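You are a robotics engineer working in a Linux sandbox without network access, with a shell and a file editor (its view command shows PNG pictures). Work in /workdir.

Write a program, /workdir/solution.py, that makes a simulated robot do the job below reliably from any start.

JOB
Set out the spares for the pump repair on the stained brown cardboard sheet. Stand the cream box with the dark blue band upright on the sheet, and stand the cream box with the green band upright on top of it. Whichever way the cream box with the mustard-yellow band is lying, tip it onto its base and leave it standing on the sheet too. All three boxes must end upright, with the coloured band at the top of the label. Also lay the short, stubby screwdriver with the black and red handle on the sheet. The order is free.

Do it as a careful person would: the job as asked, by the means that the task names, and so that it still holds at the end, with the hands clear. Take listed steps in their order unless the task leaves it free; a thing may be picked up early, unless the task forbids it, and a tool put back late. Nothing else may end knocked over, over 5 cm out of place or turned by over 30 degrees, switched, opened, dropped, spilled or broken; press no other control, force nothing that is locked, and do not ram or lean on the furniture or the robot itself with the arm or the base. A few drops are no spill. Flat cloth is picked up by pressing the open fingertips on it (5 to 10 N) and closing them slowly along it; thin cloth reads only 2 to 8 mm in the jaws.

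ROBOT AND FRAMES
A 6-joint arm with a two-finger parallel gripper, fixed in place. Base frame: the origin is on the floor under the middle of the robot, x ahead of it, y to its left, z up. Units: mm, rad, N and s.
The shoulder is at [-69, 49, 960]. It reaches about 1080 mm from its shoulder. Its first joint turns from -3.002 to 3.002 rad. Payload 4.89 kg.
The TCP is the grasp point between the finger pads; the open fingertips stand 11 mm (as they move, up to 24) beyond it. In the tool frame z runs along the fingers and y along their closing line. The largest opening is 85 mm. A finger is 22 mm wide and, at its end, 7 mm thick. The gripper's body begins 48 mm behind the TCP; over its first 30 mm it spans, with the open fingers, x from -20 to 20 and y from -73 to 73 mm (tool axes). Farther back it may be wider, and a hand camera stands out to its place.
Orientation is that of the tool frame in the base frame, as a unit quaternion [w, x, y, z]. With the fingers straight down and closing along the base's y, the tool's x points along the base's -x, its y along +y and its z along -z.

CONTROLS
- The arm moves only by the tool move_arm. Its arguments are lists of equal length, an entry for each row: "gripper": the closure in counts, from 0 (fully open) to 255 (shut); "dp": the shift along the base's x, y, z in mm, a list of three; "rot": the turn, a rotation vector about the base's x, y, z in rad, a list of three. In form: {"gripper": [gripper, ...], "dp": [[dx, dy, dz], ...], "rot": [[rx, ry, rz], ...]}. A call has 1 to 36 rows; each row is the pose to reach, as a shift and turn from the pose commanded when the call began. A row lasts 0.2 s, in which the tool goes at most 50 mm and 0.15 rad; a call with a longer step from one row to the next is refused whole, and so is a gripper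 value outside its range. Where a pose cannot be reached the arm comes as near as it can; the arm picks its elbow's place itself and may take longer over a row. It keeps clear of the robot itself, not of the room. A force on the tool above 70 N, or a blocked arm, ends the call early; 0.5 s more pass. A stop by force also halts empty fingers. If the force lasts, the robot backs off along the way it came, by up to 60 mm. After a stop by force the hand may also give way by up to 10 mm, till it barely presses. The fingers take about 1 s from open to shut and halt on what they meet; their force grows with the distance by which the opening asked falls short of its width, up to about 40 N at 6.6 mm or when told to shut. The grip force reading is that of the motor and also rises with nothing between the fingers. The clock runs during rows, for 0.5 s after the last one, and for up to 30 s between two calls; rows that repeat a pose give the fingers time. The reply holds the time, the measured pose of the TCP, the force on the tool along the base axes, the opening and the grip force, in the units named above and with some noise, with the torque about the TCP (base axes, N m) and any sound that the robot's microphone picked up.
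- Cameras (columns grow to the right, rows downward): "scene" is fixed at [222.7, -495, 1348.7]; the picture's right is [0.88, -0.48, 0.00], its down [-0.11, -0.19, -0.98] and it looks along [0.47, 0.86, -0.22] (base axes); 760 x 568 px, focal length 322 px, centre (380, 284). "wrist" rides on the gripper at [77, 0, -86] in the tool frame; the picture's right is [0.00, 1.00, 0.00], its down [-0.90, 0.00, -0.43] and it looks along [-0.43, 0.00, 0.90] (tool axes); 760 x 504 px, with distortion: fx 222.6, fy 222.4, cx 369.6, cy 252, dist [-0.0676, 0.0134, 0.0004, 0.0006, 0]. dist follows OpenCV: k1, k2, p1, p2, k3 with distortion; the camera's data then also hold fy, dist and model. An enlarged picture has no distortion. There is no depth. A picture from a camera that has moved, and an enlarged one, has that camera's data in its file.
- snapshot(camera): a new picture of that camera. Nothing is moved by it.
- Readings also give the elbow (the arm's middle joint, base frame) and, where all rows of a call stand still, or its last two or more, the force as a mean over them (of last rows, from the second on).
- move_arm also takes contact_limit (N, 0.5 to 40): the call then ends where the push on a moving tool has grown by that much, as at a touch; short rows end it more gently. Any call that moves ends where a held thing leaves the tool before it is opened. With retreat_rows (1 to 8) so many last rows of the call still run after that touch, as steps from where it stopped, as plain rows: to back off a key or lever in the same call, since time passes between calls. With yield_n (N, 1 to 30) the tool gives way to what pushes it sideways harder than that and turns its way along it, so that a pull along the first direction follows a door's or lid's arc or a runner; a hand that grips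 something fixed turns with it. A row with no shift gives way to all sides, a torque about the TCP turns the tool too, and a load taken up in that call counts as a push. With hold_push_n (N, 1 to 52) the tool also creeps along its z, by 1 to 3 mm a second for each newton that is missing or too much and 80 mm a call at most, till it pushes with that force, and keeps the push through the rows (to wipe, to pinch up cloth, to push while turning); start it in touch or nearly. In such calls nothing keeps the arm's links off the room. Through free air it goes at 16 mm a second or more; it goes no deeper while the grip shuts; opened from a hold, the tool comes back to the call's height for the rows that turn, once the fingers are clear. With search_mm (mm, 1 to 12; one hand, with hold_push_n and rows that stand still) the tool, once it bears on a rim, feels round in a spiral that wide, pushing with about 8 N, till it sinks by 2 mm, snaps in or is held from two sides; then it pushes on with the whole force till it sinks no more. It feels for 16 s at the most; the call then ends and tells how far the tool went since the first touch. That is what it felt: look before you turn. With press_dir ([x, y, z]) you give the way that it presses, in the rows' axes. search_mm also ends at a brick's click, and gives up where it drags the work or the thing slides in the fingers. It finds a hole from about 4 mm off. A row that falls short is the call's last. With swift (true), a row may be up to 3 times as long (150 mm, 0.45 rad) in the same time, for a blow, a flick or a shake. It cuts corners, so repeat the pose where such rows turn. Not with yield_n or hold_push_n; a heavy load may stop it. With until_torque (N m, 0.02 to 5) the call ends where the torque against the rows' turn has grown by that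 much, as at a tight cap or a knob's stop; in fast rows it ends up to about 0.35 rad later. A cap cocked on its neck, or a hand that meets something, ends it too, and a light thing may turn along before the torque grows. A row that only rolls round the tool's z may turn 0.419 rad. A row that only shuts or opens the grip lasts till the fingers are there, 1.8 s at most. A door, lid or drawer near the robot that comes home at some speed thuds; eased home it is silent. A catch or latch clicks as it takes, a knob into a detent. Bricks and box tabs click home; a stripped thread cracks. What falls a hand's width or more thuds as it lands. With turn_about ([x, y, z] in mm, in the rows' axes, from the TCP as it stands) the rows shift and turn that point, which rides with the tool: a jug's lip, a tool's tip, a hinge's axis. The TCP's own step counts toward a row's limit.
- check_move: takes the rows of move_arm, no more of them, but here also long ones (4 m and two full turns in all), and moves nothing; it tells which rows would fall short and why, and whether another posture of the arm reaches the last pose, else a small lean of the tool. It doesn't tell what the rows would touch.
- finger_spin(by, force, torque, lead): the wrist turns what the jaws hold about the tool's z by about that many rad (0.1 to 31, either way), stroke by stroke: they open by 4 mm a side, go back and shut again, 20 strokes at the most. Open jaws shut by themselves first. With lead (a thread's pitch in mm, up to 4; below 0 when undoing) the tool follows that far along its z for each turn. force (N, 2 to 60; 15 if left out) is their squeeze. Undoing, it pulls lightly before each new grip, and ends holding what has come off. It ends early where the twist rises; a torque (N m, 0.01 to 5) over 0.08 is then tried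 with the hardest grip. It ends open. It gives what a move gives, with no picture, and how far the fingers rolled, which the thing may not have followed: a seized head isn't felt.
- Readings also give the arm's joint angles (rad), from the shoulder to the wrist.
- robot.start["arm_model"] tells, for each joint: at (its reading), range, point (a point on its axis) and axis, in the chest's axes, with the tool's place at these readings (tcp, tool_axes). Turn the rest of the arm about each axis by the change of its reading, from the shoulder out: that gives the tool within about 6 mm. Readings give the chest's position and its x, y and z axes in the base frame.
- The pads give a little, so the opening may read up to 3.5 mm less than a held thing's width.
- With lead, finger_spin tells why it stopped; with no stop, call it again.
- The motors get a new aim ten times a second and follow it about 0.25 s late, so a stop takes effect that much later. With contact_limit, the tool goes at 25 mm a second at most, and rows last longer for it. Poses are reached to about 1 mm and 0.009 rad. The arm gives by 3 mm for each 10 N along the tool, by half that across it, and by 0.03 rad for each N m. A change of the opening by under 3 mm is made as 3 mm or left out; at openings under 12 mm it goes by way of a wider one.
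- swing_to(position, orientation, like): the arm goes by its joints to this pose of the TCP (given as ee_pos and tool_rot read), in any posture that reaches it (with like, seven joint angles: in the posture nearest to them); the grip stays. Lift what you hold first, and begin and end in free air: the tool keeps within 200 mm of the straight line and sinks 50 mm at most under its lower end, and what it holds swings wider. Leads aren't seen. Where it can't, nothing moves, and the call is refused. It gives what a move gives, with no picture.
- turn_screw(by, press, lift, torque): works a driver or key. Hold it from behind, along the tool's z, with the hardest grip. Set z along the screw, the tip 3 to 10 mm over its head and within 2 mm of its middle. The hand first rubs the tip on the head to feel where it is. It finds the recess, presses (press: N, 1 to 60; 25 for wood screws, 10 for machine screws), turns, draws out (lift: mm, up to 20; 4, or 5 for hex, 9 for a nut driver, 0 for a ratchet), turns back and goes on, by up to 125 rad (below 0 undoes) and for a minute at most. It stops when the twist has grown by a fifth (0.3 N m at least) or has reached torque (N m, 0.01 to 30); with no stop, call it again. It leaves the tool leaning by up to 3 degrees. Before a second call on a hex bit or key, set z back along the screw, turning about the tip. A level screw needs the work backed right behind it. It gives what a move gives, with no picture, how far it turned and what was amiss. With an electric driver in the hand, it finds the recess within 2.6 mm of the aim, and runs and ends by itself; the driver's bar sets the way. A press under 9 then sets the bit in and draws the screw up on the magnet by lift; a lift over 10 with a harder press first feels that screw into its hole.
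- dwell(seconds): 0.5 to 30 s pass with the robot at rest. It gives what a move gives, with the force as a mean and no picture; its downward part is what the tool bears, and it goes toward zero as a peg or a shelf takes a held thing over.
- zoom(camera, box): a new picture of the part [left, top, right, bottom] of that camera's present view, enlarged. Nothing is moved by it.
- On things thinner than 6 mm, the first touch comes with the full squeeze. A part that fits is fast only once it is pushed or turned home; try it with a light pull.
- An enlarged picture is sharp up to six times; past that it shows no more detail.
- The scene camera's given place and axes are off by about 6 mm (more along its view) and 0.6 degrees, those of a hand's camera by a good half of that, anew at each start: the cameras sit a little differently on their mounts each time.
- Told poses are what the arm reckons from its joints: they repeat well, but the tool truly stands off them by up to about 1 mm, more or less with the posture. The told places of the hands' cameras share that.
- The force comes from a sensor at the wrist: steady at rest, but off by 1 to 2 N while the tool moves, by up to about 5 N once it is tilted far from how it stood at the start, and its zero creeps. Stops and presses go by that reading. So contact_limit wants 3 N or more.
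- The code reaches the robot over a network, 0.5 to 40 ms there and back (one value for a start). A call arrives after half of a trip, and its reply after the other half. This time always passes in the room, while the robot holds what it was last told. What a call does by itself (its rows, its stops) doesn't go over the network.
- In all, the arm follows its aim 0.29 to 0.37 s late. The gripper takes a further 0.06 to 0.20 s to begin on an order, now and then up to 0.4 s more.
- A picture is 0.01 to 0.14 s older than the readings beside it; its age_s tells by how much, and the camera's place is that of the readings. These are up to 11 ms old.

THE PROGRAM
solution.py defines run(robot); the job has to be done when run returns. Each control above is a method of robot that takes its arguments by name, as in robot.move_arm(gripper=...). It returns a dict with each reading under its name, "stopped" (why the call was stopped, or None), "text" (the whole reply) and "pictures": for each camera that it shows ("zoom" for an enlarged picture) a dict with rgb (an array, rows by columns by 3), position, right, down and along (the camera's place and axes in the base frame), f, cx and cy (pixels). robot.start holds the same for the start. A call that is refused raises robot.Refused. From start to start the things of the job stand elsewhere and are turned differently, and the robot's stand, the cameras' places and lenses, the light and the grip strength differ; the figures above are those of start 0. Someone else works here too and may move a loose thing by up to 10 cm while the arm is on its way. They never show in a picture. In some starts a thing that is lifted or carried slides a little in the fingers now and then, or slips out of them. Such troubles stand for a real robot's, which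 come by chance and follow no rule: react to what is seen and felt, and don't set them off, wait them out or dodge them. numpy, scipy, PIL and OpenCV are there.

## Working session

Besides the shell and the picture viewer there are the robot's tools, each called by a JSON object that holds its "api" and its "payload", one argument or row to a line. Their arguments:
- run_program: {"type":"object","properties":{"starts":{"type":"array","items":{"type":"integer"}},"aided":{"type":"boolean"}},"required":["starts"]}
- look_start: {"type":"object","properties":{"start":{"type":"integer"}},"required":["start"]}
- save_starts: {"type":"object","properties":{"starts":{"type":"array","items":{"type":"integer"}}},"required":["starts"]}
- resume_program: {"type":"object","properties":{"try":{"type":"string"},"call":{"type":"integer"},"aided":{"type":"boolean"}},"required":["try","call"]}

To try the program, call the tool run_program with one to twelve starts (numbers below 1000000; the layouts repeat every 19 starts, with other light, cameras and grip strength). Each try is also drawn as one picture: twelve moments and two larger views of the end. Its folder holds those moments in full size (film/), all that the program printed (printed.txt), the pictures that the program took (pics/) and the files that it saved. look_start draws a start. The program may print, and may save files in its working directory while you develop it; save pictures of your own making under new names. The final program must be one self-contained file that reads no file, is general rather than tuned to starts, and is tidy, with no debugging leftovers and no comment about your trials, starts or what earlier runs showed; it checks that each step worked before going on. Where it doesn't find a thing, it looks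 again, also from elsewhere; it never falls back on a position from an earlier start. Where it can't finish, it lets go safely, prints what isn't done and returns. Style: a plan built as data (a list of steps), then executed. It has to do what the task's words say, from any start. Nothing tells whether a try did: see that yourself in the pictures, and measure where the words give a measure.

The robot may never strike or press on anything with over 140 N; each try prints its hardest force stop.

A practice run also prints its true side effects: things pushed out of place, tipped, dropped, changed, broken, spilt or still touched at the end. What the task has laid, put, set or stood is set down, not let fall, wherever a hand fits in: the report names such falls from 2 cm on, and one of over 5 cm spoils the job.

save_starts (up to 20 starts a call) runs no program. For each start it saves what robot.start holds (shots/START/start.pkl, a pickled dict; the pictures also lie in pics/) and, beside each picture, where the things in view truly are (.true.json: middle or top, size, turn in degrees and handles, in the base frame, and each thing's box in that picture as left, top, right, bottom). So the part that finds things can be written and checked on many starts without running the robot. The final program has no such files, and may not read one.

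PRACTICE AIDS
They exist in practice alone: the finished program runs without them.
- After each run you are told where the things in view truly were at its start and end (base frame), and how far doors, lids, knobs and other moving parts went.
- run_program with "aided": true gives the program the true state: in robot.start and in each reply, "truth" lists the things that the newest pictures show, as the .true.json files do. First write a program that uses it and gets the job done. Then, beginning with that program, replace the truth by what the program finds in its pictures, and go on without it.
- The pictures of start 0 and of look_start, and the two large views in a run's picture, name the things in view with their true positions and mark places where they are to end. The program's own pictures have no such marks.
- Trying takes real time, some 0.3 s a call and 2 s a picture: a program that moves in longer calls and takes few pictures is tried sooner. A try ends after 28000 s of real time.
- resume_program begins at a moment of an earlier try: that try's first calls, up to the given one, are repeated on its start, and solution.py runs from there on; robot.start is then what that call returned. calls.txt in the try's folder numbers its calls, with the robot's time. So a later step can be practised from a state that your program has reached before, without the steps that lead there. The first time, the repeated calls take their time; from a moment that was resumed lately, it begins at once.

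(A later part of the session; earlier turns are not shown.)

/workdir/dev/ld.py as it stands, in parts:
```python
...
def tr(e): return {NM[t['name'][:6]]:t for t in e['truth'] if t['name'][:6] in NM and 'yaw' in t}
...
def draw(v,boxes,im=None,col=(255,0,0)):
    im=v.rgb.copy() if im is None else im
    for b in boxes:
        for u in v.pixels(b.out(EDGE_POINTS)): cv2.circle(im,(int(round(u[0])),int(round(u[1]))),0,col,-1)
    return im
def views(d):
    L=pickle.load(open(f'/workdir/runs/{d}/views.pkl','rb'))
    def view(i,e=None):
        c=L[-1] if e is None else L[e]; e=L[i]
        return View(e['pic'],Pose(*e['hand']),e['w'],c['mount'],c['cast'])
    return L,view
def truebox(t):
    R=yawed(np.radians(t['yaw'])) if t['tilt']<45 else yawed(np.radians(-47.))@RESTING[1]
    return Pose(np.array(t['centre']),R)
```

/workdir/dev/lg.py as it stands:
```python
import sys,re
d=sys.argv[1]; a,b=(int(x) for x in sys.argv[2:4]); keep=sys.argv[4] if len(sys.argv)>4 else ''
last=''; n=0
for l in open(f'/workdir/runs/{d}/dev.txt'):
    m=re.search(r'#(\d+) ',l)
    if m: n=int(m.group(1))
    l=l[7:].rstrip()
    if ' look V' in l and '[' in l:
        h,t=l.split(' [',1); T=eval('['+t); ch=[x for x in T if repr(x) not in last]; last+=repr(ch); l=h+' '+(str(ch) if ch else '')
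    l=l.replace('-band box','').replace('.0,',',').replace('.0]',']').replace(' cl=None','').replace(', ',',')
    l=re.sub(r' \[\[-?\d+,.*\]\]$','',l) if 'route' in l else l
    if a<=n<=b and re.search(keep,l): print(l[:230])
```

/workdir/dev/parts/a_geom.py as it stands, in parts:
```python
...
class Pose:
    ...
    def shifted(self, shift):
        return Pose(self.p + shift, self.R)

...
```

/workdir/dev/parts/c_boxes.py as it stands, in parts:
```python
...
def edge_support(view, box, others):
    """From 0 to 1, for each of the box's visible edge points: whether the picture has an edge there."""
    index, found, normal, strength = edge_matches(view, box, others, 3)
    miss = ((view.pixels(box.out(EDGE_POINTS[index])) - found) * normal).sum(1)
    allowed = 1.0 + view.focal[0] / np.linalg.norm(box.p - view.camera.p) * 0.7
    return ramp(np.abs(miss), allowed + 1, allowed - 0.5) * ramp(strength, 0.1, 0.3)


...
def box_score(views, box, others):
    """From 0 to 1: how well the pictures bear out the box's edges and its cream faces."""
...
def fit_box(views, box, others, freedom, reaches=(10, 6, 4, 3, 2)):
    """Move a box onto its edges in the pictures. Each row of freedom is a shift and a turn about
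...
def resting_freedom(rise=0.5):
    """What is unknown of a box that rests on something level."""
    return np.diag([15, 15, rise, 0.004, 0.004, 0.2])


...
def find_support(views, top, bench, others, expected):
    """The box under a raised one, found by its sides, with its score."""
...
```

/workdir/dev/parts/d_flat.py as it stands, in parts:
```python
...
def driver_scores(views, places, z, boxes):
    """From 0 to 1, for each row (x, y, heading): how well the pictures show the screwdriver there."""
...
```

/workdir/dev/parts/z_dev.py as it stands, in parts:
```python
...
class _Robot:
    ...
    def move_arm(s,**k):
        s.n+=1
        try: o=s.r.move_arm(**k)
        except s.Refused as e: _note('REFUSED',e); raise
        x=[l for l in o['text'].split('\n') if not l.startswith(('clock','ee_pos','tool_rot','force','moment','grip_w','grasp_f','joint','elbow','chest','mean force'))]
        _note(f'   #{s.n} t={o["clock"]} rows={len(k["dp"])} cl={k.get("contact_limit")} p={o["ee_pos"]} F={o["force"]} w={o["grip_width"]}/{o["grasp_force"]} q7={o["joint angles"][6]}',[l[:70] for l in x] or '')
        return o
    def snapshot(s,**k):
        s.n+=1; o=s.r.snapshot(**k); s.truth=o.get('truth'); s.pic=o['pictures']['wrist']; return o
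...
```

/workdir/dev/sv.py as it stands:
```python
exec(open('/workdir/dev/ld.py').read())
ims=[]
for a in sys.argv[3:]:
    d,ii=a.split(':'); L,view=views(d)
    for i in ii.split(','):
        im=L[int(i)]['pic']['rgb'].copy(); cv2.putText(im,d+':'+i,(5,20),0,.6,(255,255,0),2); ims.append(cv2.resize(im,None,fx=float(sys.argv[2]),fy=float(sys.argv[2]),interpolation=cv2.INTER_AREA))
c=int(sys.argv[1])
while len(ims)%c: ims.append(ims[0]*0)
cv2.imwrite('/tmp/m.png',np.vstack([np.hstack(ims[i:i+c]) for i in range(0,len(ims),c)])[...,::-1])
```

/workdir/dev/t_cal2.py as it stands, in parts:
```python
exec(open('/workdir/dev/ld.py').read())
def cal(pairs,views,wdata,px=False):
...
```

{"api": "resume_program", "payload": {
  "try": "010_start6",
  "call": 88
}}

```text
start 6: the program ran to its end; ended at 236 s after 24 calls; force stops 0; side effects: spare is still touched; picture: runs/011_start6/film.png
truly, at the start (base frame, mm): gasket set box middle [308.0, 540.0, 925.0], turned -45.0 degrees; oily cardboard sheet middle [575.0, 141.0, 764.0], turned -45.0 degrees; fuel filter box middle [297.0, 552.0, 815.0], turned -45.0 degrees; pump diaphragm box middle [379.0, 469.0, 805.0], turned -47.0 degrees; stubby screwdriver middle [597.0, 490.0, 776.0], turned -111.0 degrees
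truly, at the end (base frame, mm): gasket set box middle [551.0, 82.0, 821.0], turned -61.0 degrees; oily cardboard sheet middle [575.0, 141.0, 764.0], turned -45.0 degrees; fuel filter box middle [296.0, 551.0, 815.0], turned -45.0 degrees; pump diaphragm box middle [375.0, 473.0, 805.0], turned -138.0 degrees; green screwdriver middle [681.0, 634.0, 769.0], turned -45.0 degrees; parts brush middle [237.0, 845.0, 768.0], turned 52.0 degrees
truly, parts that move: oily pump rocker arm turns from 0 (shut) to 13 (open) degrees: -0 at the start, -0 to -0 on the way, -0 at the end
76(28)->76.0/0.1 71(43)->71.3/0.5 71(43)->71.3/0.1
76(28)->76.0/0.1 70(46)->70.0/0.2 70(46)->70.0/0.2
76(28)->76.0/0.0 69(49)->70.0/2.1 69(49)->70.0/1.9
76(28)->75.6/0.0 68.3(51)->77.6/0.9 68.3(51)->67.6/0.1
76(28)->76.0/0.1 67.6(53)->67.6/0.1 67.6(53)->67.6/0.1
76(28)->76.0/0.0 67(55)->66.8/0.1 67(55)->66.8/0.1
76(28)->76.0/0.1 66.3(57)->65.9/0.8 66.3(57)->65.9/0.3
76(28)->76.0/0.1 65.6(59)->65.9/0.3 65.6(59)->65.9/0.1
```

{"api": "resume_program", "payload": {
  "try": "010_start7",
  "call": 61
}}

```text
start 7: the program ran to its end; ended at 165 s after 24 calls; force stops 0; side effects: spare is still touched; picture: runs/012_start7/film.png
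truly, at the start (base frame, mm): gasket set box middle [379.0, 611.0, 925.0], turned -45.0 degrees; oily cardboard sheet middle [645.0, 212.0, 764.0], turned -45.0 degrees; fuel filter box middle [367.0, 622.0, 815.0], turned -45.0 degrees; pump diaphragm box middle [450.0, 540.0, 805.0], turned -47.0 degrees; stubby screwdriver middle [826.0, 445.0, 776.0], turned -173.0 degrees
truly, at the end (base frame, mm): gasket set box middle [641.0, 145.0, 822.0], turned -88.0 degrees; oily cardboard sheet middle [646.0, 212.0, 764.0], turned -45.0 degrees; fuel filter box middle [367.0, 622.0, 815.0], turned -45.0 degrees; pump diaphragm box middle [450.0, 542.0, 805.0], turned 117.0 degrees; stubby screwdriver middle [545.0, 238.0, 781.0], turned 118.0 degrees; green screwdriver middle [752.0, 705.0, 769.0], turned -45.0 degrees; parts brush middle [307.0, 916.0, 768.0], turned 52.0 degrees
truly, parts that move: oily pump rocker arm turns from 0 (shut) to 13 (open) degrees: -0 at the start, -0 to -0 on the way, -0 at the end; oily pump priming lever turns from 0 (shut) to 16 (open) degrees: -0 at the start, -0 to -0 on the way, -0 at the end
76(28)->76.4/0.1 71(43)->71.1/0.0 71(43)->71.1/0.0
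76(28)->76.4/0.1 70(46)->70.3/0.0 70(46)->70.3/0.1
76(28)->76.4/0.1 69(49)->69.5/1.2 69(49)->69.5/1.2
76(28)->75.6/0.2 68.3(51)->69.2/3.2 68.3(51)->69.2/3.1
76(28)->76.0/0.2 67.6(53)->69.2/3.7 67.6(53)->69.2/3.7
76(28)->76.0/0.2 67(55)->69.2/3.9 67(55)->69.2/4.2
76(28)->76.0/0.2 66.3(57)->69.2/6.0 66.3(57)->69.2/4.9
76(28)->75.6/0.0 65.6(59)->68.8/7.9 65.6(59)->68.8/7.1
```

```bash
cd /workdir && python dev/sv.py 3 0.66 010_start6:36,37,38,41,42,52; ls runs/011_start6 runs/011_start6/film
```

```text
runs/011_start6:
calls.txt
film
film.png
pics
printed.txt
solution.py

runs/011_start6/film:
00_0s.png
01_14s.png
02_42s.png
03_59s.png
04_70s.png
05_93s.png
06_116s.png
07_139s.png
08_166s.png
09_186s.png
10_220s.png
11_236s.png
```

View /tmp/m.png

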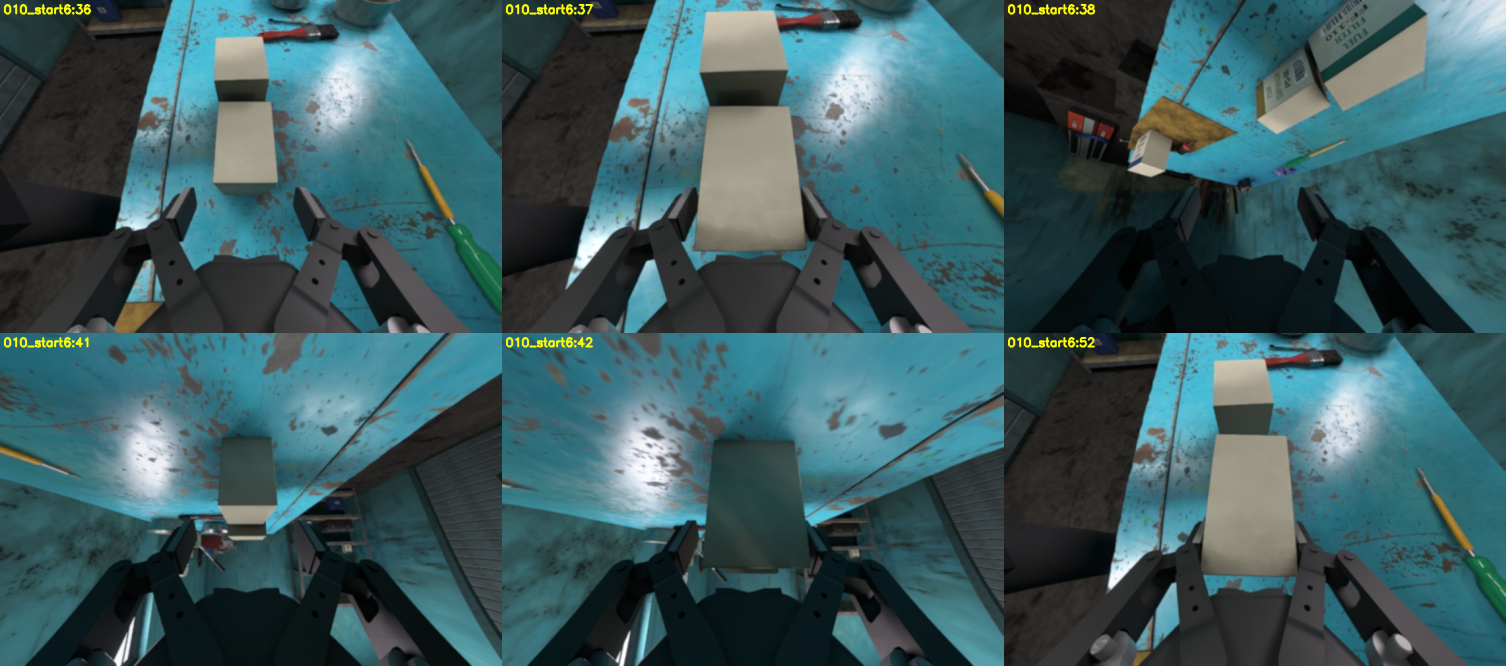

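View /workdir/runs/011_start6/film.png

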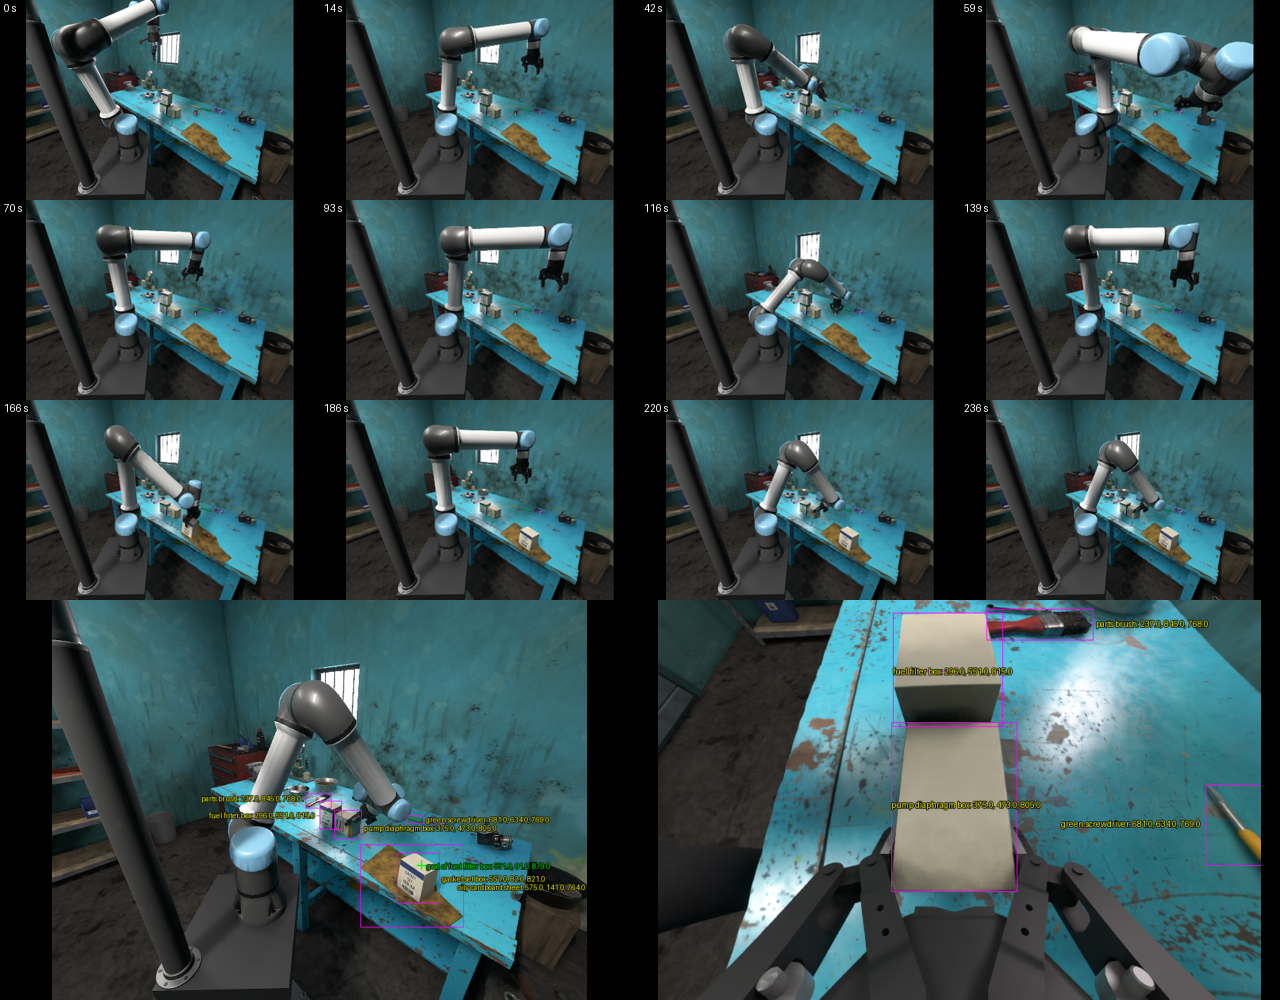

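```bash
cd /workdir && cat > solution.py <<'EOF'
import cv2, numpy as np
def run(robot):
    ims=[]
    def g(w,n=3):
        c=int(round(255*(1-w/85.3)))
        o=robot.move_arm(gripper=[c]*n,dp=[[0,0,0]]*n,rot=[[0,0,0]]*n)
        x=[l for l in o['text'].split('\n') if l.startswith(('heard','stopped'))]
        return '%s->%s/%s F%s %s'%(w,o['grip_width'],o['grasp_force'],o['force'],x or '')
    def pic(t):
        im=np.array(robot.snapshot(camera='wrist')['pictures']['wrist']['rgb'])[120:460,200:540].copy(); cv2.putText(im,t,(5,20),0,.6,(255,255,0),2); ims.append(im)
    pic('open')
    for w in (71,70,69,68.3,67.6,66):
        a=g(76); b=g(w); pic(str(w))
        print(a,b)
    g(85); pic('open')
    cv2.imwrite('probe.png',np.vstack([np.hstack(ims[:4]),np.hstack(ims[4:])])[...,::-1])
EOF
```

```text
(no output)
```

{"api": "resume_program", "payload": {
  "try": "010_start6",
  "call": 88
}}

```text
start 6: the program ran to its end; ended at 222 s after 21 calls; force stops 0; side effects: spare broken; picture: runs/013_start6/film.png
truly, at the start (base frame, mm): gasket set box middle [308.0, 540.0, 925.0], turned -45.0 degrees; oily cardboard sheet middle [575.0, 141.0, 764.0], turned -45.0 degrees; fuel filter box middle [297.0, 552.0, 815.0], turned -45.0 degrees; pump diaphragm box middle [379.0, 469.0, 805.0], turned -47.0 degrees; stubby screwdriver middle [597.0, 490.0, 776.0], turned -111.0 degrees
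truly, at the end (base frame, mm): gasket set box middle [551.0, 82.0, 821.0], turned -61.0 degrees; oily cardboard sheet middle [575.0, 141.0, 764.0], turned -45.0 degrees; fuel filter box middle [296.0, 551.0, 815.0], turned -45.0 degrees; pump diaphragm box middle [375.0, 472.0, 805.0], turned 41.0 degrees; green screwdriver middle [681.0, 634.0, 769.0], turned -45.0 degrees; parts brush middle [237.0, 845.0, 768.0], turned 52.0 degrees
76->76.0/0.1 F[0.5, 0.1, 0.5]  71->71.3/0.1 F[0.5, 0.2, 0.7] 
76->76.0/0.0 F[0.6, 0.0, 0.7]  70->70.0/0.1 F[0.6, 0.0, 0.7] 
76->76.0/0.0 F[0.7, 0.1, 0.6]  69->69.2/0.0 F[0.2, -0.1, 0.3] ['heard: crack', 'stopped in row 3: the held thing left the tool; the commanded pose is now the measured one']
76->76.0/0.0 F[0.4, -0.1, 0.6]  68.3->68.0/0.2 F[0.4, -0.5, 0.4] 
76->76.0/0.0 F[0.4, -0.1, 0.5]  67.6->67.2/0.0 F[0.4, -0.1, 0.5] 
76->76.0/0.0 F[0.3, -0.1, 0.7]  66->65.9/0.1 F[0.6, -0.2, 0.3]
```

View /workdir/runs/013_start6/probe.png

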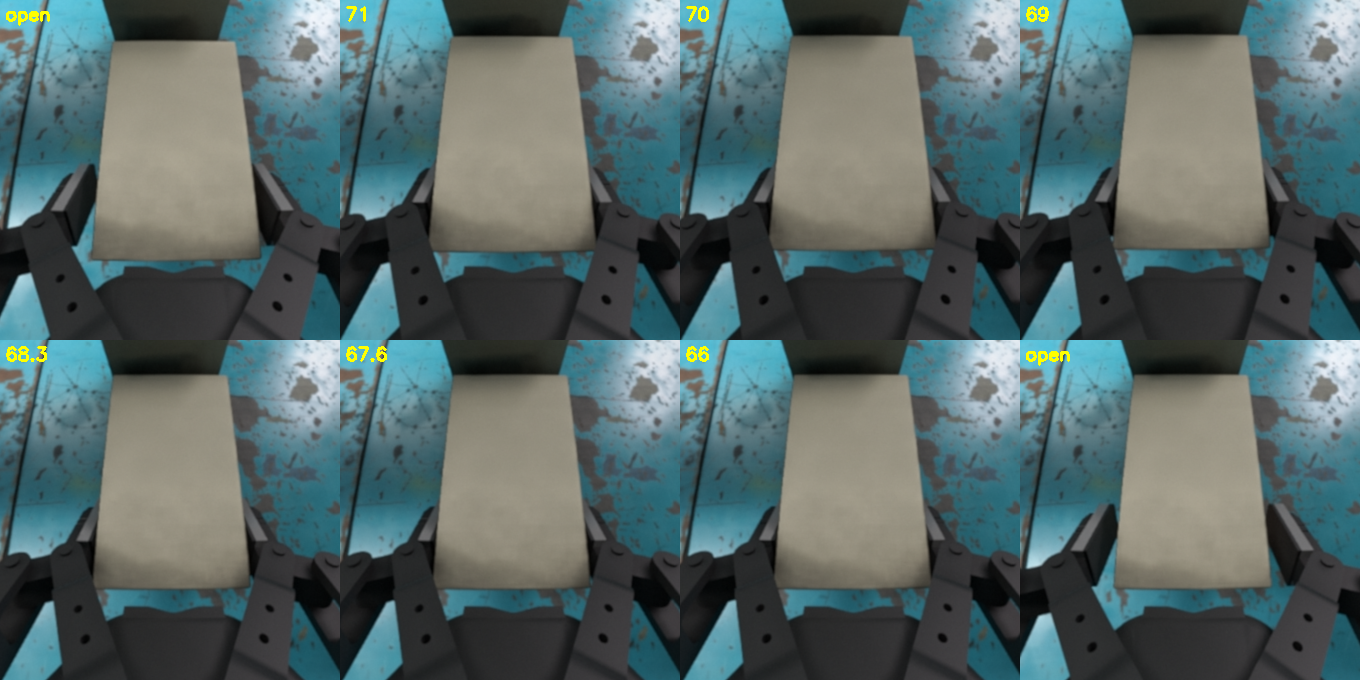

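```bash
cd /workdir && cat > solution.py <<'EOF'
import cv2, numpy as np
from scipy.spatial.transform import Rotation
def run(robot):
    q=robot.start['tool_rot']; z=Rotation.from_quat([*q[1:],q[0]]).as_matrix()[:,2]
    robot.move_arm(gripper=[0],dp=[(-13*z).tolist()],rot=[[0,0,0]])
    def g(w,n=3):
        c=int(round(255*(1-w/85.3)))
        o=robot.move_arm(gripper=[c]*n,dp=[[0,0,0]]*n,rot=[[0,0,0]]*n)
        x=[l[:12] for l in o['text'].split('\n') if l.startswith(('heard','stopped'))]
        return '%s->%s/%s Fz%s %s'%(w,o['grip_width'],o['grasp_force'],o['force'][2],x or '')
    for w in (70,69,68,67,66,65,64,63,62,60):
        a=g(80); b=g(w)
        print(b,end='; ')
        if 'heard' in b: break
    g(85)
EOF
```

```text
(no output)
```

{"api": "resume_program", "payload": {
  "try": "010_start6",
  "call": 88
}}

```text
start 6: the program ran to its end; ended at 240 s after 22 calls; force stops 0; side effects: spare broken; picture: runs/014_start6/film.png
truly, at the start (base frame, mm): gasket set box middle [308.0, 540.0, 925.0], turned -45.0 degrees; oily cardboard sheet middle [575.0, 141.0, 764.0], turned -45.0 degrees; fuel filter box middle [297.0, 552.0, 815.0], turned -45.0 degrees; pump diaphragm box middle [379.0, 469.0, 805.0], turned -47.0 degrees; stubby screwdriver middle [597.0, 490.0, 776.0], turned -111.0 degrees
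truly, at the end (base frame, mm): gasket set box middle [551.0, 82.0, 821.0], turned -61.0 degrees; oily cardboard sheet middle [575.0, 141.0, 764.0], turned -45.0 degrees; fuel filter box middle [296.0, 551.0, 815.0], turned -45.0 degrees; pump diaphragm box middle [376.0, 472.0, 805.0], turned -138.0 degrees; green screwdriver middle [681.0, 634.0, 769.0], turned -45.0 degrees; parts brush middle [237.0, 845.0, 768.0], turned 52.0 degrees
70->70.0/0.6 Fz0.8 ; 69->70.0/1.8 Fz0.7 ; 68->69.2/4.9 Fz0.9 ; 67->68.7/11.3 Fz4.0 ; 66->68.0/11.2 Fz1.1 ; 65->67.2/11.8 Fz3.3 ; 64->66.8/14.8 Fz1.5 ; 63->65.2/10.4 Fz3.4 ; 62->64.4/15.7 Fz0.6 ; 60->62.4/13.6 Fz4.7 ['heard: crack'];
```

{"api": "resume_program", "payload": {
  "try": "010_start6",
  "call": 65
}}

```text
start 6: the program ran to its end; ended at 194 s after 22 calls; force stops 0; side effects: spare broken; picture: runs/015_start6/film.png
truly, at the start (base frame, mm): gasket set box middle [308.0, 540.0, 925.0], turned -45.0 degrees; oily cardboard sheet middle [575.0, 141.0, 764.0], turned -45.0 degrees; fuel filter box middle [297.0, 552.0, 815.0], turned -45.0 degrees; pump diaphragm box middle [379.0, 469.0, 805.0], turned -47.0 degrees; stubby screwdriver middle [597.0, 490.0, 776.0], turned -111.0 degrees
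truly, at the end (base frame, mm): gasket set box middle [307.0, 538.0, 925.0], turned -45.0 degrees; oily cardboard sheet middle [575.0, 141.0, 764.0], turned -45.0 degrees; fuel filter box middle [297.0, 552.0, 815.0], turned -45.0 degrees; pump diaphragm box middle [379.0, 469.0, 805.0], turned -47.0 degrees; stubby screwdriver middle [577.0, 183.0, 782.0], turned 120.0 degrees; parts brush middle [237.0, 845.0, 768.0], turned 52.0 degrees; 10 mm spanner middle [187.0, 888.0, 763.0], turned 39.0 degrees
truly, parts that move: oily pump rocker arm turns from 0 (shut) to 13 (open) degrees: -0 at the start, -0 to -0 on the way, -0 at the end
70->70.4/0.4 Fz0.2 ; 69->69.6/1.1 Fz0.5 ; 68->69.2/4.6 Fz0.3 ; 67->68.7/10.5 Fz1.4 ; 66->68.5/12.4 Fz1.7 ; 65->67.6/17.2 Fz0.1 ; 64->66.8/15.2 Fz0.2 ; 63->65.7/15.5 Fz1.3 ; 62->64.8/19.2 Fz0.5 ; 60->63.1/19.7 Fz0.3 ['heard: crack'];
```

{"api": "resume_program", "payload": {
  "try": "010_start7",
  "call": 61
}}

```text
start 7: the program ran to its end; ended at 167 s after 22 calls; force stops 0; side effects: none; picture: runs/016_start7/film.png
truly, at the start (base frame, mm): gasket set box middle [379.0, 611.0, 925.0], turned -45.0 degrees; oily cardboard sheet middle [645.0, 212.0, 764.0], turned -45.0 degrees; fuel filter box middle [367.0, 622.0, 815.0], turned -45.0 degrees; pump diaphragm box middle [450.0, 540.0, 805.0], turned -47.0 degrees; stubby screwdriver middle [826.0, 445.0, 776.0], turned -173.0 degrees
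truly, at the end (base frame, mm): gasket set box middle [641.0, 145.0, 822.0], turned -88.0 degrees; oily cardboard sheet middle [646.0, 212.0, 764.0], turned -45.0 degrees; fuel filter box middle [367.0, 622.0, 815.0], turned -45.0 degrees; pump diaphragm box middle [449.0, 542.0, 805.0], turned 43.0 degrees; stubby screwdriver middle [545.0, 238.0, 781.0], turned 118.0 degrees; green screwdriver middle [752.0, 705.0, 769.0], turned -45.0 degrees; parts brush middle [307.0, 916.0, 768.0], turned 52.0 degrees
70->70.3/0.3 Fz-1.9 ; 69->69.9/0.0 Fz-1.9 ['stopped in r']; 68->69.2/2.4 Fz-1.6 ; 67->69.2/3.6 Fz-1.7 ; 66->68.8/5.9 Fz-1.9 ; 65->68.8/7.4 Fz1.1 ; 64->68.4/9.6 Fz-1.8 ; 63->68.4/11.4 Fz-1.9 ; 62->68.4/12.5 Fz-2.1 ; 60->67.3/17.9 Fz1.3 ;
```

```bash
cd /workdir && python dev/lg.py 010_start5 8 40 'find_driver|choose|> |#.*t=' | cut -c1-170; echo; python dev/lg.py 010_start2 10 22 'find_driver|choose|> |look' | cut -c1-170; echo;  python dev/lg.py 010_start6 0 38 'calib|find_|name_|choose|> |look' | cut -c1-200
```

```text
   #9 t=18.6 rows=9 p=[612.9,198.6,1144.3] F=[-0.3,-0.1,-1.5] w=85.2/0.0 q7=-0.883
> survey [[V0,V1,V2,V3,V4]]
 = find_driver ([802.7,-93.8,779.1] x[0.79,-0.62,0] z[0,0,1])
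> advance [stubby screwdriver,cardboard sheet]
> take [stubby screwdriver,[<220 poses>,<arr>]]
 = choose_grip [([-0,0,8] x[-1,0,-0] z[0,0,-1]),([690.1,350,781.6] x[-0.5,0.87,0] z[0,0,1])]
   #11 t=34.5 rows=19 p=[803.1,-94,859.6] F=[0,0.1,-0.5] w=52.4/0.2 q7=0.354
 = find_driver ([870,-209.9,776.6] x[-0.71,0.71,0] z[0,0,1])
 = choose_grip [([-0,0,8] x[1,0,0] z[0,0,-1]),([700.1,340,781.6] x[-0.64,0.77,0] z[0,0,1])]
   #13 t=37.7 rows=8 p=[870.1,-209.7,859.7] F=[0.1,0.1,-0.2] w=52.4/0.0 q7=0.374
 = find_driver ([918.6,-278.7,776.6] x[-0.98,0.2,0] z[0,0,1])
 = choose_grip [([1.4,0,9.4] x[0.99,0,-0.15] z[-0.15,0,-0.99]),([700.1,340,781.6] x[-0.64,0.77,0] z[0,0,1])]
   #15 t=41.1 rows=9 p=[905.4,-275.7,859.6] F=[0,-0.1,0] w=52.4/0.0 q7=-0.271
 = find_driver ([920.4,-348.7,776.6] x[-0.97,0.26,0] z[0,0,1])
 = choose_grip [([1.4,0,9.4] x[0.99,0,-0.15] z[-0.15,0,-0.99]),([700.1,340,781.6] x[-0.64,0.77,0] z[0,0,1])]
   #17 t=43.9 rows=6 p=[908.9,-345.9,860.8] F=[0,-0.1,-0.1] w=52.4/0.0 q7=-0.283
 = find_driver ([924.5,-392.7,776.6] x[-1,0.04,0] z[0,0,1])
 = choose_grip [([1.7,-1,11.3] x[0.99,0.01,-0.15] z[-0.15,0.09,-0.98]),([700.1,340,781.6] x[-0.64,0.77,0] z[0,0,1])]
   #19 t=46.7 rows=6 p=[911.3,-384.3,861.6] F=[0.1,-0.4,-0.1] w=52.4/0.1 q7=-0.527
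 = find_driver ([925.1,-436.3,776.6] x[-0.99,0.14,0] z[0,0,1])
> free_hand []
> let_go []
   #21 t=48.7 rows=6 p=[900.9,-377.8,935.9] F=[-0.2,-0.2,-0.7] w=52.4/0.1 q7=-0.534
> survey []
   #22 t=52.3 rows=12 p=[622.9,-192.5,1142] F=[-0.4,-0.5,-1.3] w=85.2/0.0 q7=-0.902
   #24 t=55.8 rows=11 p=[658.5,145,1162.2] F=[0.2,-0.4,-0.7] w=85.2/0.1 q7=-0.23
   #26 t=59.3 rows=11 p=[446.8,420.8,1131.5] F=[-0.1,-1,-1.1] w=85.2/0.2 q7=0.387
 = find_driver ([771.7,513.3,779.1] x[0.99,-0.16,0] z[0,0,1])
> advance [stubby screwdriver,cardboard sheet]
> take [stubby screwdriver,[<220 poses>,<arr>]]
 = choose_grip [([-0,0,8] x[-1,0,-0] z[0,0,-1]),([690.1,350,781.6] x[-0.5,0.87,0] z[0,0,1])]
   #28 t=69.1 rows=13 p=[772.9,513.2,859.6] F=[-0.1,0,0.2] w=52.4/0.0 q7=0.628
 = find_driver ([771.4,515.2,776.6] x[1,-0.06,0] z[0,0,1])
   #30 t=70.3 rows=2 p=[770.8,516,839.9] F=[0.1,-0.1,0.2] w=52.4/0.1 q7=0.534
   #31 t=73.3 rows=12 cl=5 p=[771.3,514.4,784] F=[-0.1,-0.1,-0.1] w=52.4/0.0 q7=0.531
 = find_driver ([772.7,514.6,776.6] x[1,-0.06,0] z[0,0,1])
   #33 t=75.6 rows=3 p=[771.3,514.6,784.3] F=[-0.1,0,0.3] w=35.2/21.3 q7=0.532
   #34 t=77.0 rows=4 p=[771.2,514.6,822.4] F=[0.3,0,-1.2] w=35.2/21.5 q7=0.532
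> set_down [cardboard sheet,([1730,1450,16.5] x[-0.5,0.87,0] z[0,0,1])]
> carry [cardboard sheet,([1730,1450,16.5] x[-0.5,0.87,0] z[0,0,1])]
   #36 t=83.5 rows=23 p=[690.4,350.3,828.1] F=[0.7,0.4,-0.9] w=35.2/21.3 q7=-1.78
   #38 t=84.4 rows=1 p=[689.7,349.5,821.9] F=[0.1,0.3,-0.8] w=35.2/21.3 q7=-1.777
   #39 t=87.5 rows=15 cl=4 p=[690.5,349.9,790.1] F=[0.2,0.1,0.1] w=35.2/21.5 q7=-1.775 ['stopped in row 13: the force on the tool changed by as much as was ask']
> let_go []

   #10 look V4 
   #12 look V5 
> survey [[V1,V2,V3,V4,V5]]
 = find_driver ([599.6,420.8,778.2] x[0.37,0.93,0] z[0,0,1])
> advance [stubby screwdriver,cardboard sheet]
> take [stubby screwdriver,[<220 poses>,<arr>]]
 = choose_grip [([-0,0,8] x[-1,0,-0] z[0,0,-1]),([699.8,199.9,780.7] x[-0.5,0.87,0] z[0,0,1])]
   #14 look V6 
 = find_driver ([599.6,420.7,775.7] x[0.39,0.92,0] z[0,0,1])
   #17 look V7 
 = find_driver ([594.1,422.8,775.7] x[-0.1,1,0] z[0,0,1])
> free_hand []
> let_go []
> survey []
   #20 look V8 
   #22 look V9 

   #2 look V0 [('gasket',[308,540,925],-45,0),('oily c',[575,141,764],-45,1),('fuel f',[297,552,815],-45,0),('pump d',[379,469,805],-47,90),('stubby',[597,490,776],-111,0)]
   #4 look V1 
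 = calibrate [754.05,[-2.18,-0.77,-0.16,-0.003,0.005,0.002]]
   #6 look V2 
 = calibrate [754.06,[-2.044,-0.625,-0.02,-0.003,0.005,0.002]]
   #8 look V3 
 = calibrate [754.64,[-2.06,-0.581,-0.171,-0.003,0.005,0.002]]
 = find_boxes [V?,V0,V1,V2,V3] [([380,469,801],0.93),([309,540,919],0.93),([328,519,810],0.59)]
   #10 look V4 
   #12 look V5 
   #14 look V6 
 = calibrate [757.96,[-2.593,0.056,-2.911,-0.003,0.004,0.003]]
> survey [[V2,V3,V4,V5,V6]]
 = find_boxes [V2,V3,V4,V5,V6] [([379,468,804],0.9)]
 = name_boxes [{yellow: ([379.4,467.6,804.1] x[-0,0,-1] z[0.68,-0.74,-0])},[]]
 = find_driver ([704.9,-347.5,777] x[0.95,0.3,0] z[0,0,1])
   #16 look V7 
   #18 look V8 
   #20 look V9 
 = find_boxes [V3,V4,V5,V6,V7,V8,V9] [([379,468,804],0.88)]
 = name_boxes [{yellow: ([379.4,467.5,803.5] x[-0,0,-1] z[0.68,-0.73,-0])},[]]
 = find_driver ([605.9,512.7,777] x[-0.45,-0.9,0] z[0,0,1])
   #22 look V10 
   #24 look V11 
   #27 look V12 
   #29 look V13 
 = find_boxes [V6,V7,V8,V9,V10,V11,V12,V13] [([380,468,803],0.78)]
 = name_boxes [{yellow: ([379.7,467.8,803.2] x[-0,0,-1] z[0.68,-0.74,-0])},[]]
 = find_driver ([606.1,512.6,777] x[-0.46,-0.89,0] z[0,0,1])
   #31 look V14 
   #33 look V15 
   #35 look V16 
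   #37 look V17 
 = find_boxes [V10,V11,V12,V13,V14,V15,V16,V17] [([309,539,922],0.93),([379,468,804],0.78),([297,551,813],0.65)]
 = name_boxes [{blue: ([308.6,538.8,922.4] x[0.71,-0.7,-0] z[-0,-0,1]),yellow: ([379.5,468,803.5] x[-0,0,-1] z[0.67,-0.74,-0]),green: ([296.6,550.6,812.6] x[0.72,-0.7,-0] z[0,0,1])},[]]
 = find_driver ([605.6,514.1,777] x[-0.36,-0.93,0] z[0,0,1])
> advance [stubby screwdriver,cardboard sheet]
> take [stubby screwdriver,[<220 poses>,<arr>]]
 = choose_grip [([-0,0,8] x[1,0,0] z[0,0,-1]),([589.9,160,779.5] x[-0.5,0.87,0] z[0,0,1])]
```

```bash
cd /workdir && python dev/sv.py 3 0.66 010_start6:2,3,4,5,6,7 010_start5:3,4,5
```

```text
(no output)
```

View /tmp/m.png

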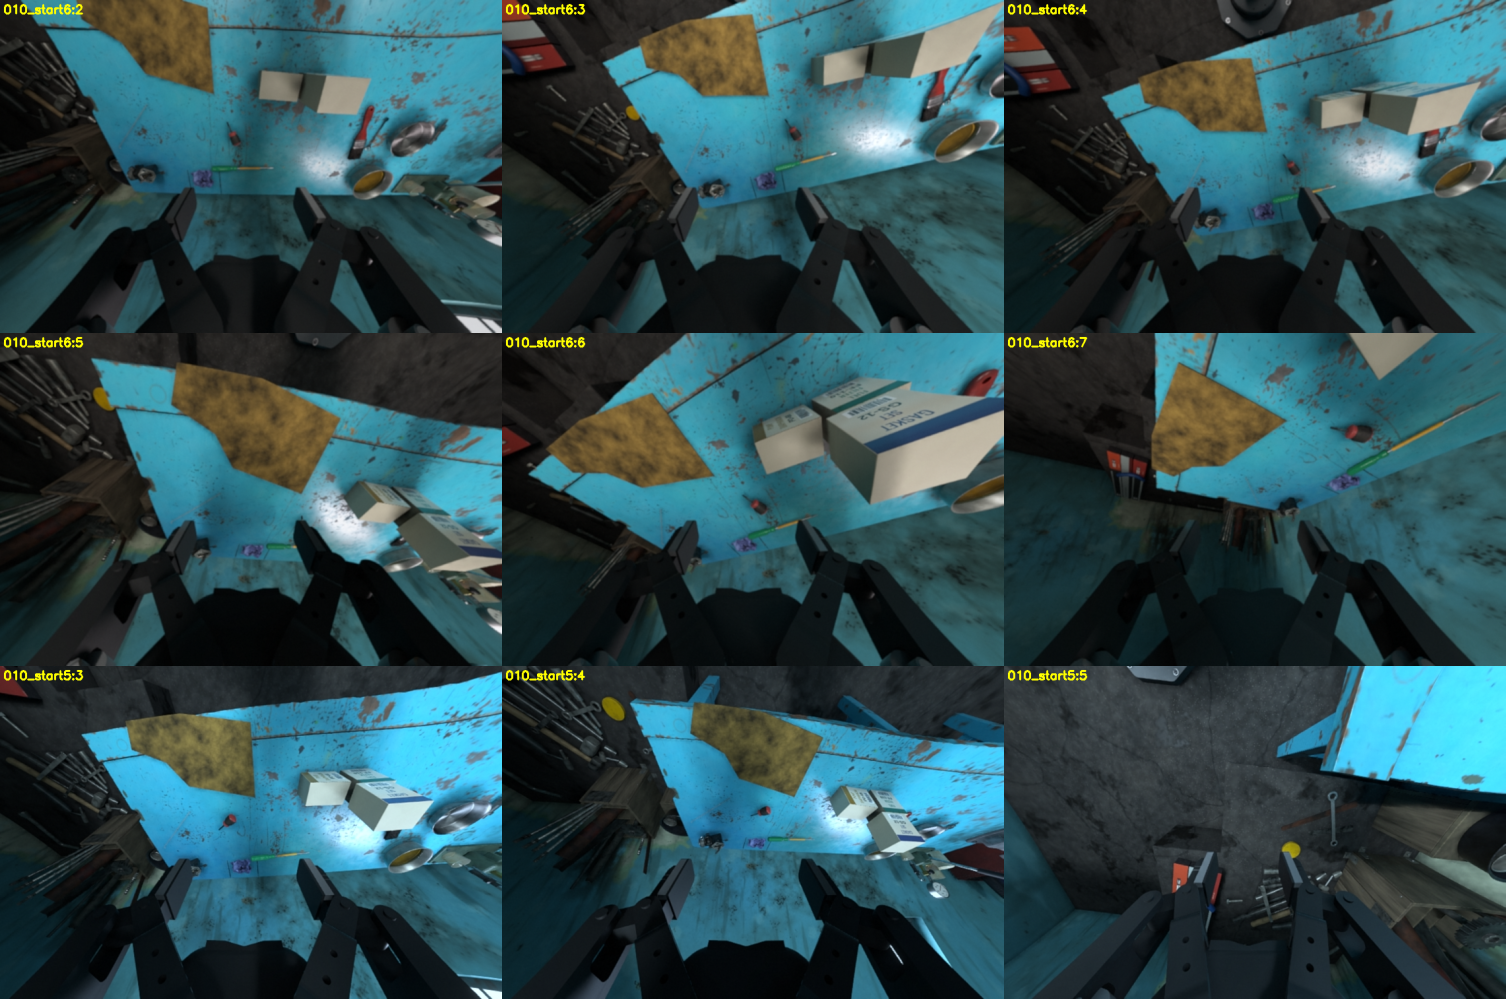

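```bash
cd /workdir && cat > dev/t_b6.py <<'EOF'
exec(open('/workdir/dev/ld.py').read())
L,view=views('010_start6'); T=tr(L[0]); B={n:truebox(T[n]) for n in BOXES}
V=[view(i,20) for i in range(2,7)]
F={}
for n,b in B.items():
    o=[x for m,x in B.items() if m!=n]
    f=F[n]=fit_box(V,b.shifted(-UP*3),o,resting_freedom(2.5),(5,4,3,2))
    print(n,np.round(f.p-b.p,1),box_score(V,f,o),[round(float(edge_support(v,f,o).mean()),2) for v in V],[len(edge_support(v,f,o)) for v in V],[round(float(box_score([v],f,o)),2) for v in V])
s,b=find_support(V,F[BLUE],758,[F[BLUE],F[YELLOW]],[]); print(s,b.p)
ims=[cv2.resize(draw(v,F.values())[40:400,330:760],None,fx=1.2,fy=1.2) for v in V]
cv2.imwrite('/tmp/m.png',np.vstack([np.hstack(ims[:3]),np.hstack(ims[3:]+[ims[0]*0])])[...,::-1])
L,view=views('010_start2'); v=view(7,7)
for pl in ([599.6,420.7,1.17],[594.1,422.8,1.67]):
    print(driver_scores([v],np.array([pl]),775.7,[]))
EOF
python dev/t_b6.py
```

```text
blue-band box [ 0.2 -0.5 -3.3] 0.9392523346017518 [0.93, 0.97, 0.97, 0.88, 0.94] [84, 81, 108, 97, 99] [0.93, 0.97, 0.97, 0.88, 0.94]
green-band box [ 0.3 -1.4 -3.4] 0.34646716123720034 [0.87, 0.53, 0.91, 0.88, 0.95] [23, 26, 52, 53, 55] [0.0, 0.0, 0.0, 0.42, 0.63]
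yellow-band box [ 0.4 -1.1 -1.7] 0.8954055947391512 [1.0, 0.9, 0.91, 0.94, 0.99] [49, 84, 108, 108, 84] [1.0, 0.65, 0.66, 0.94, 0.99]
0.4728999995749403 [324.975301   522.72589043 811.65716498]
[0.76427784]
[0.80678348]
```

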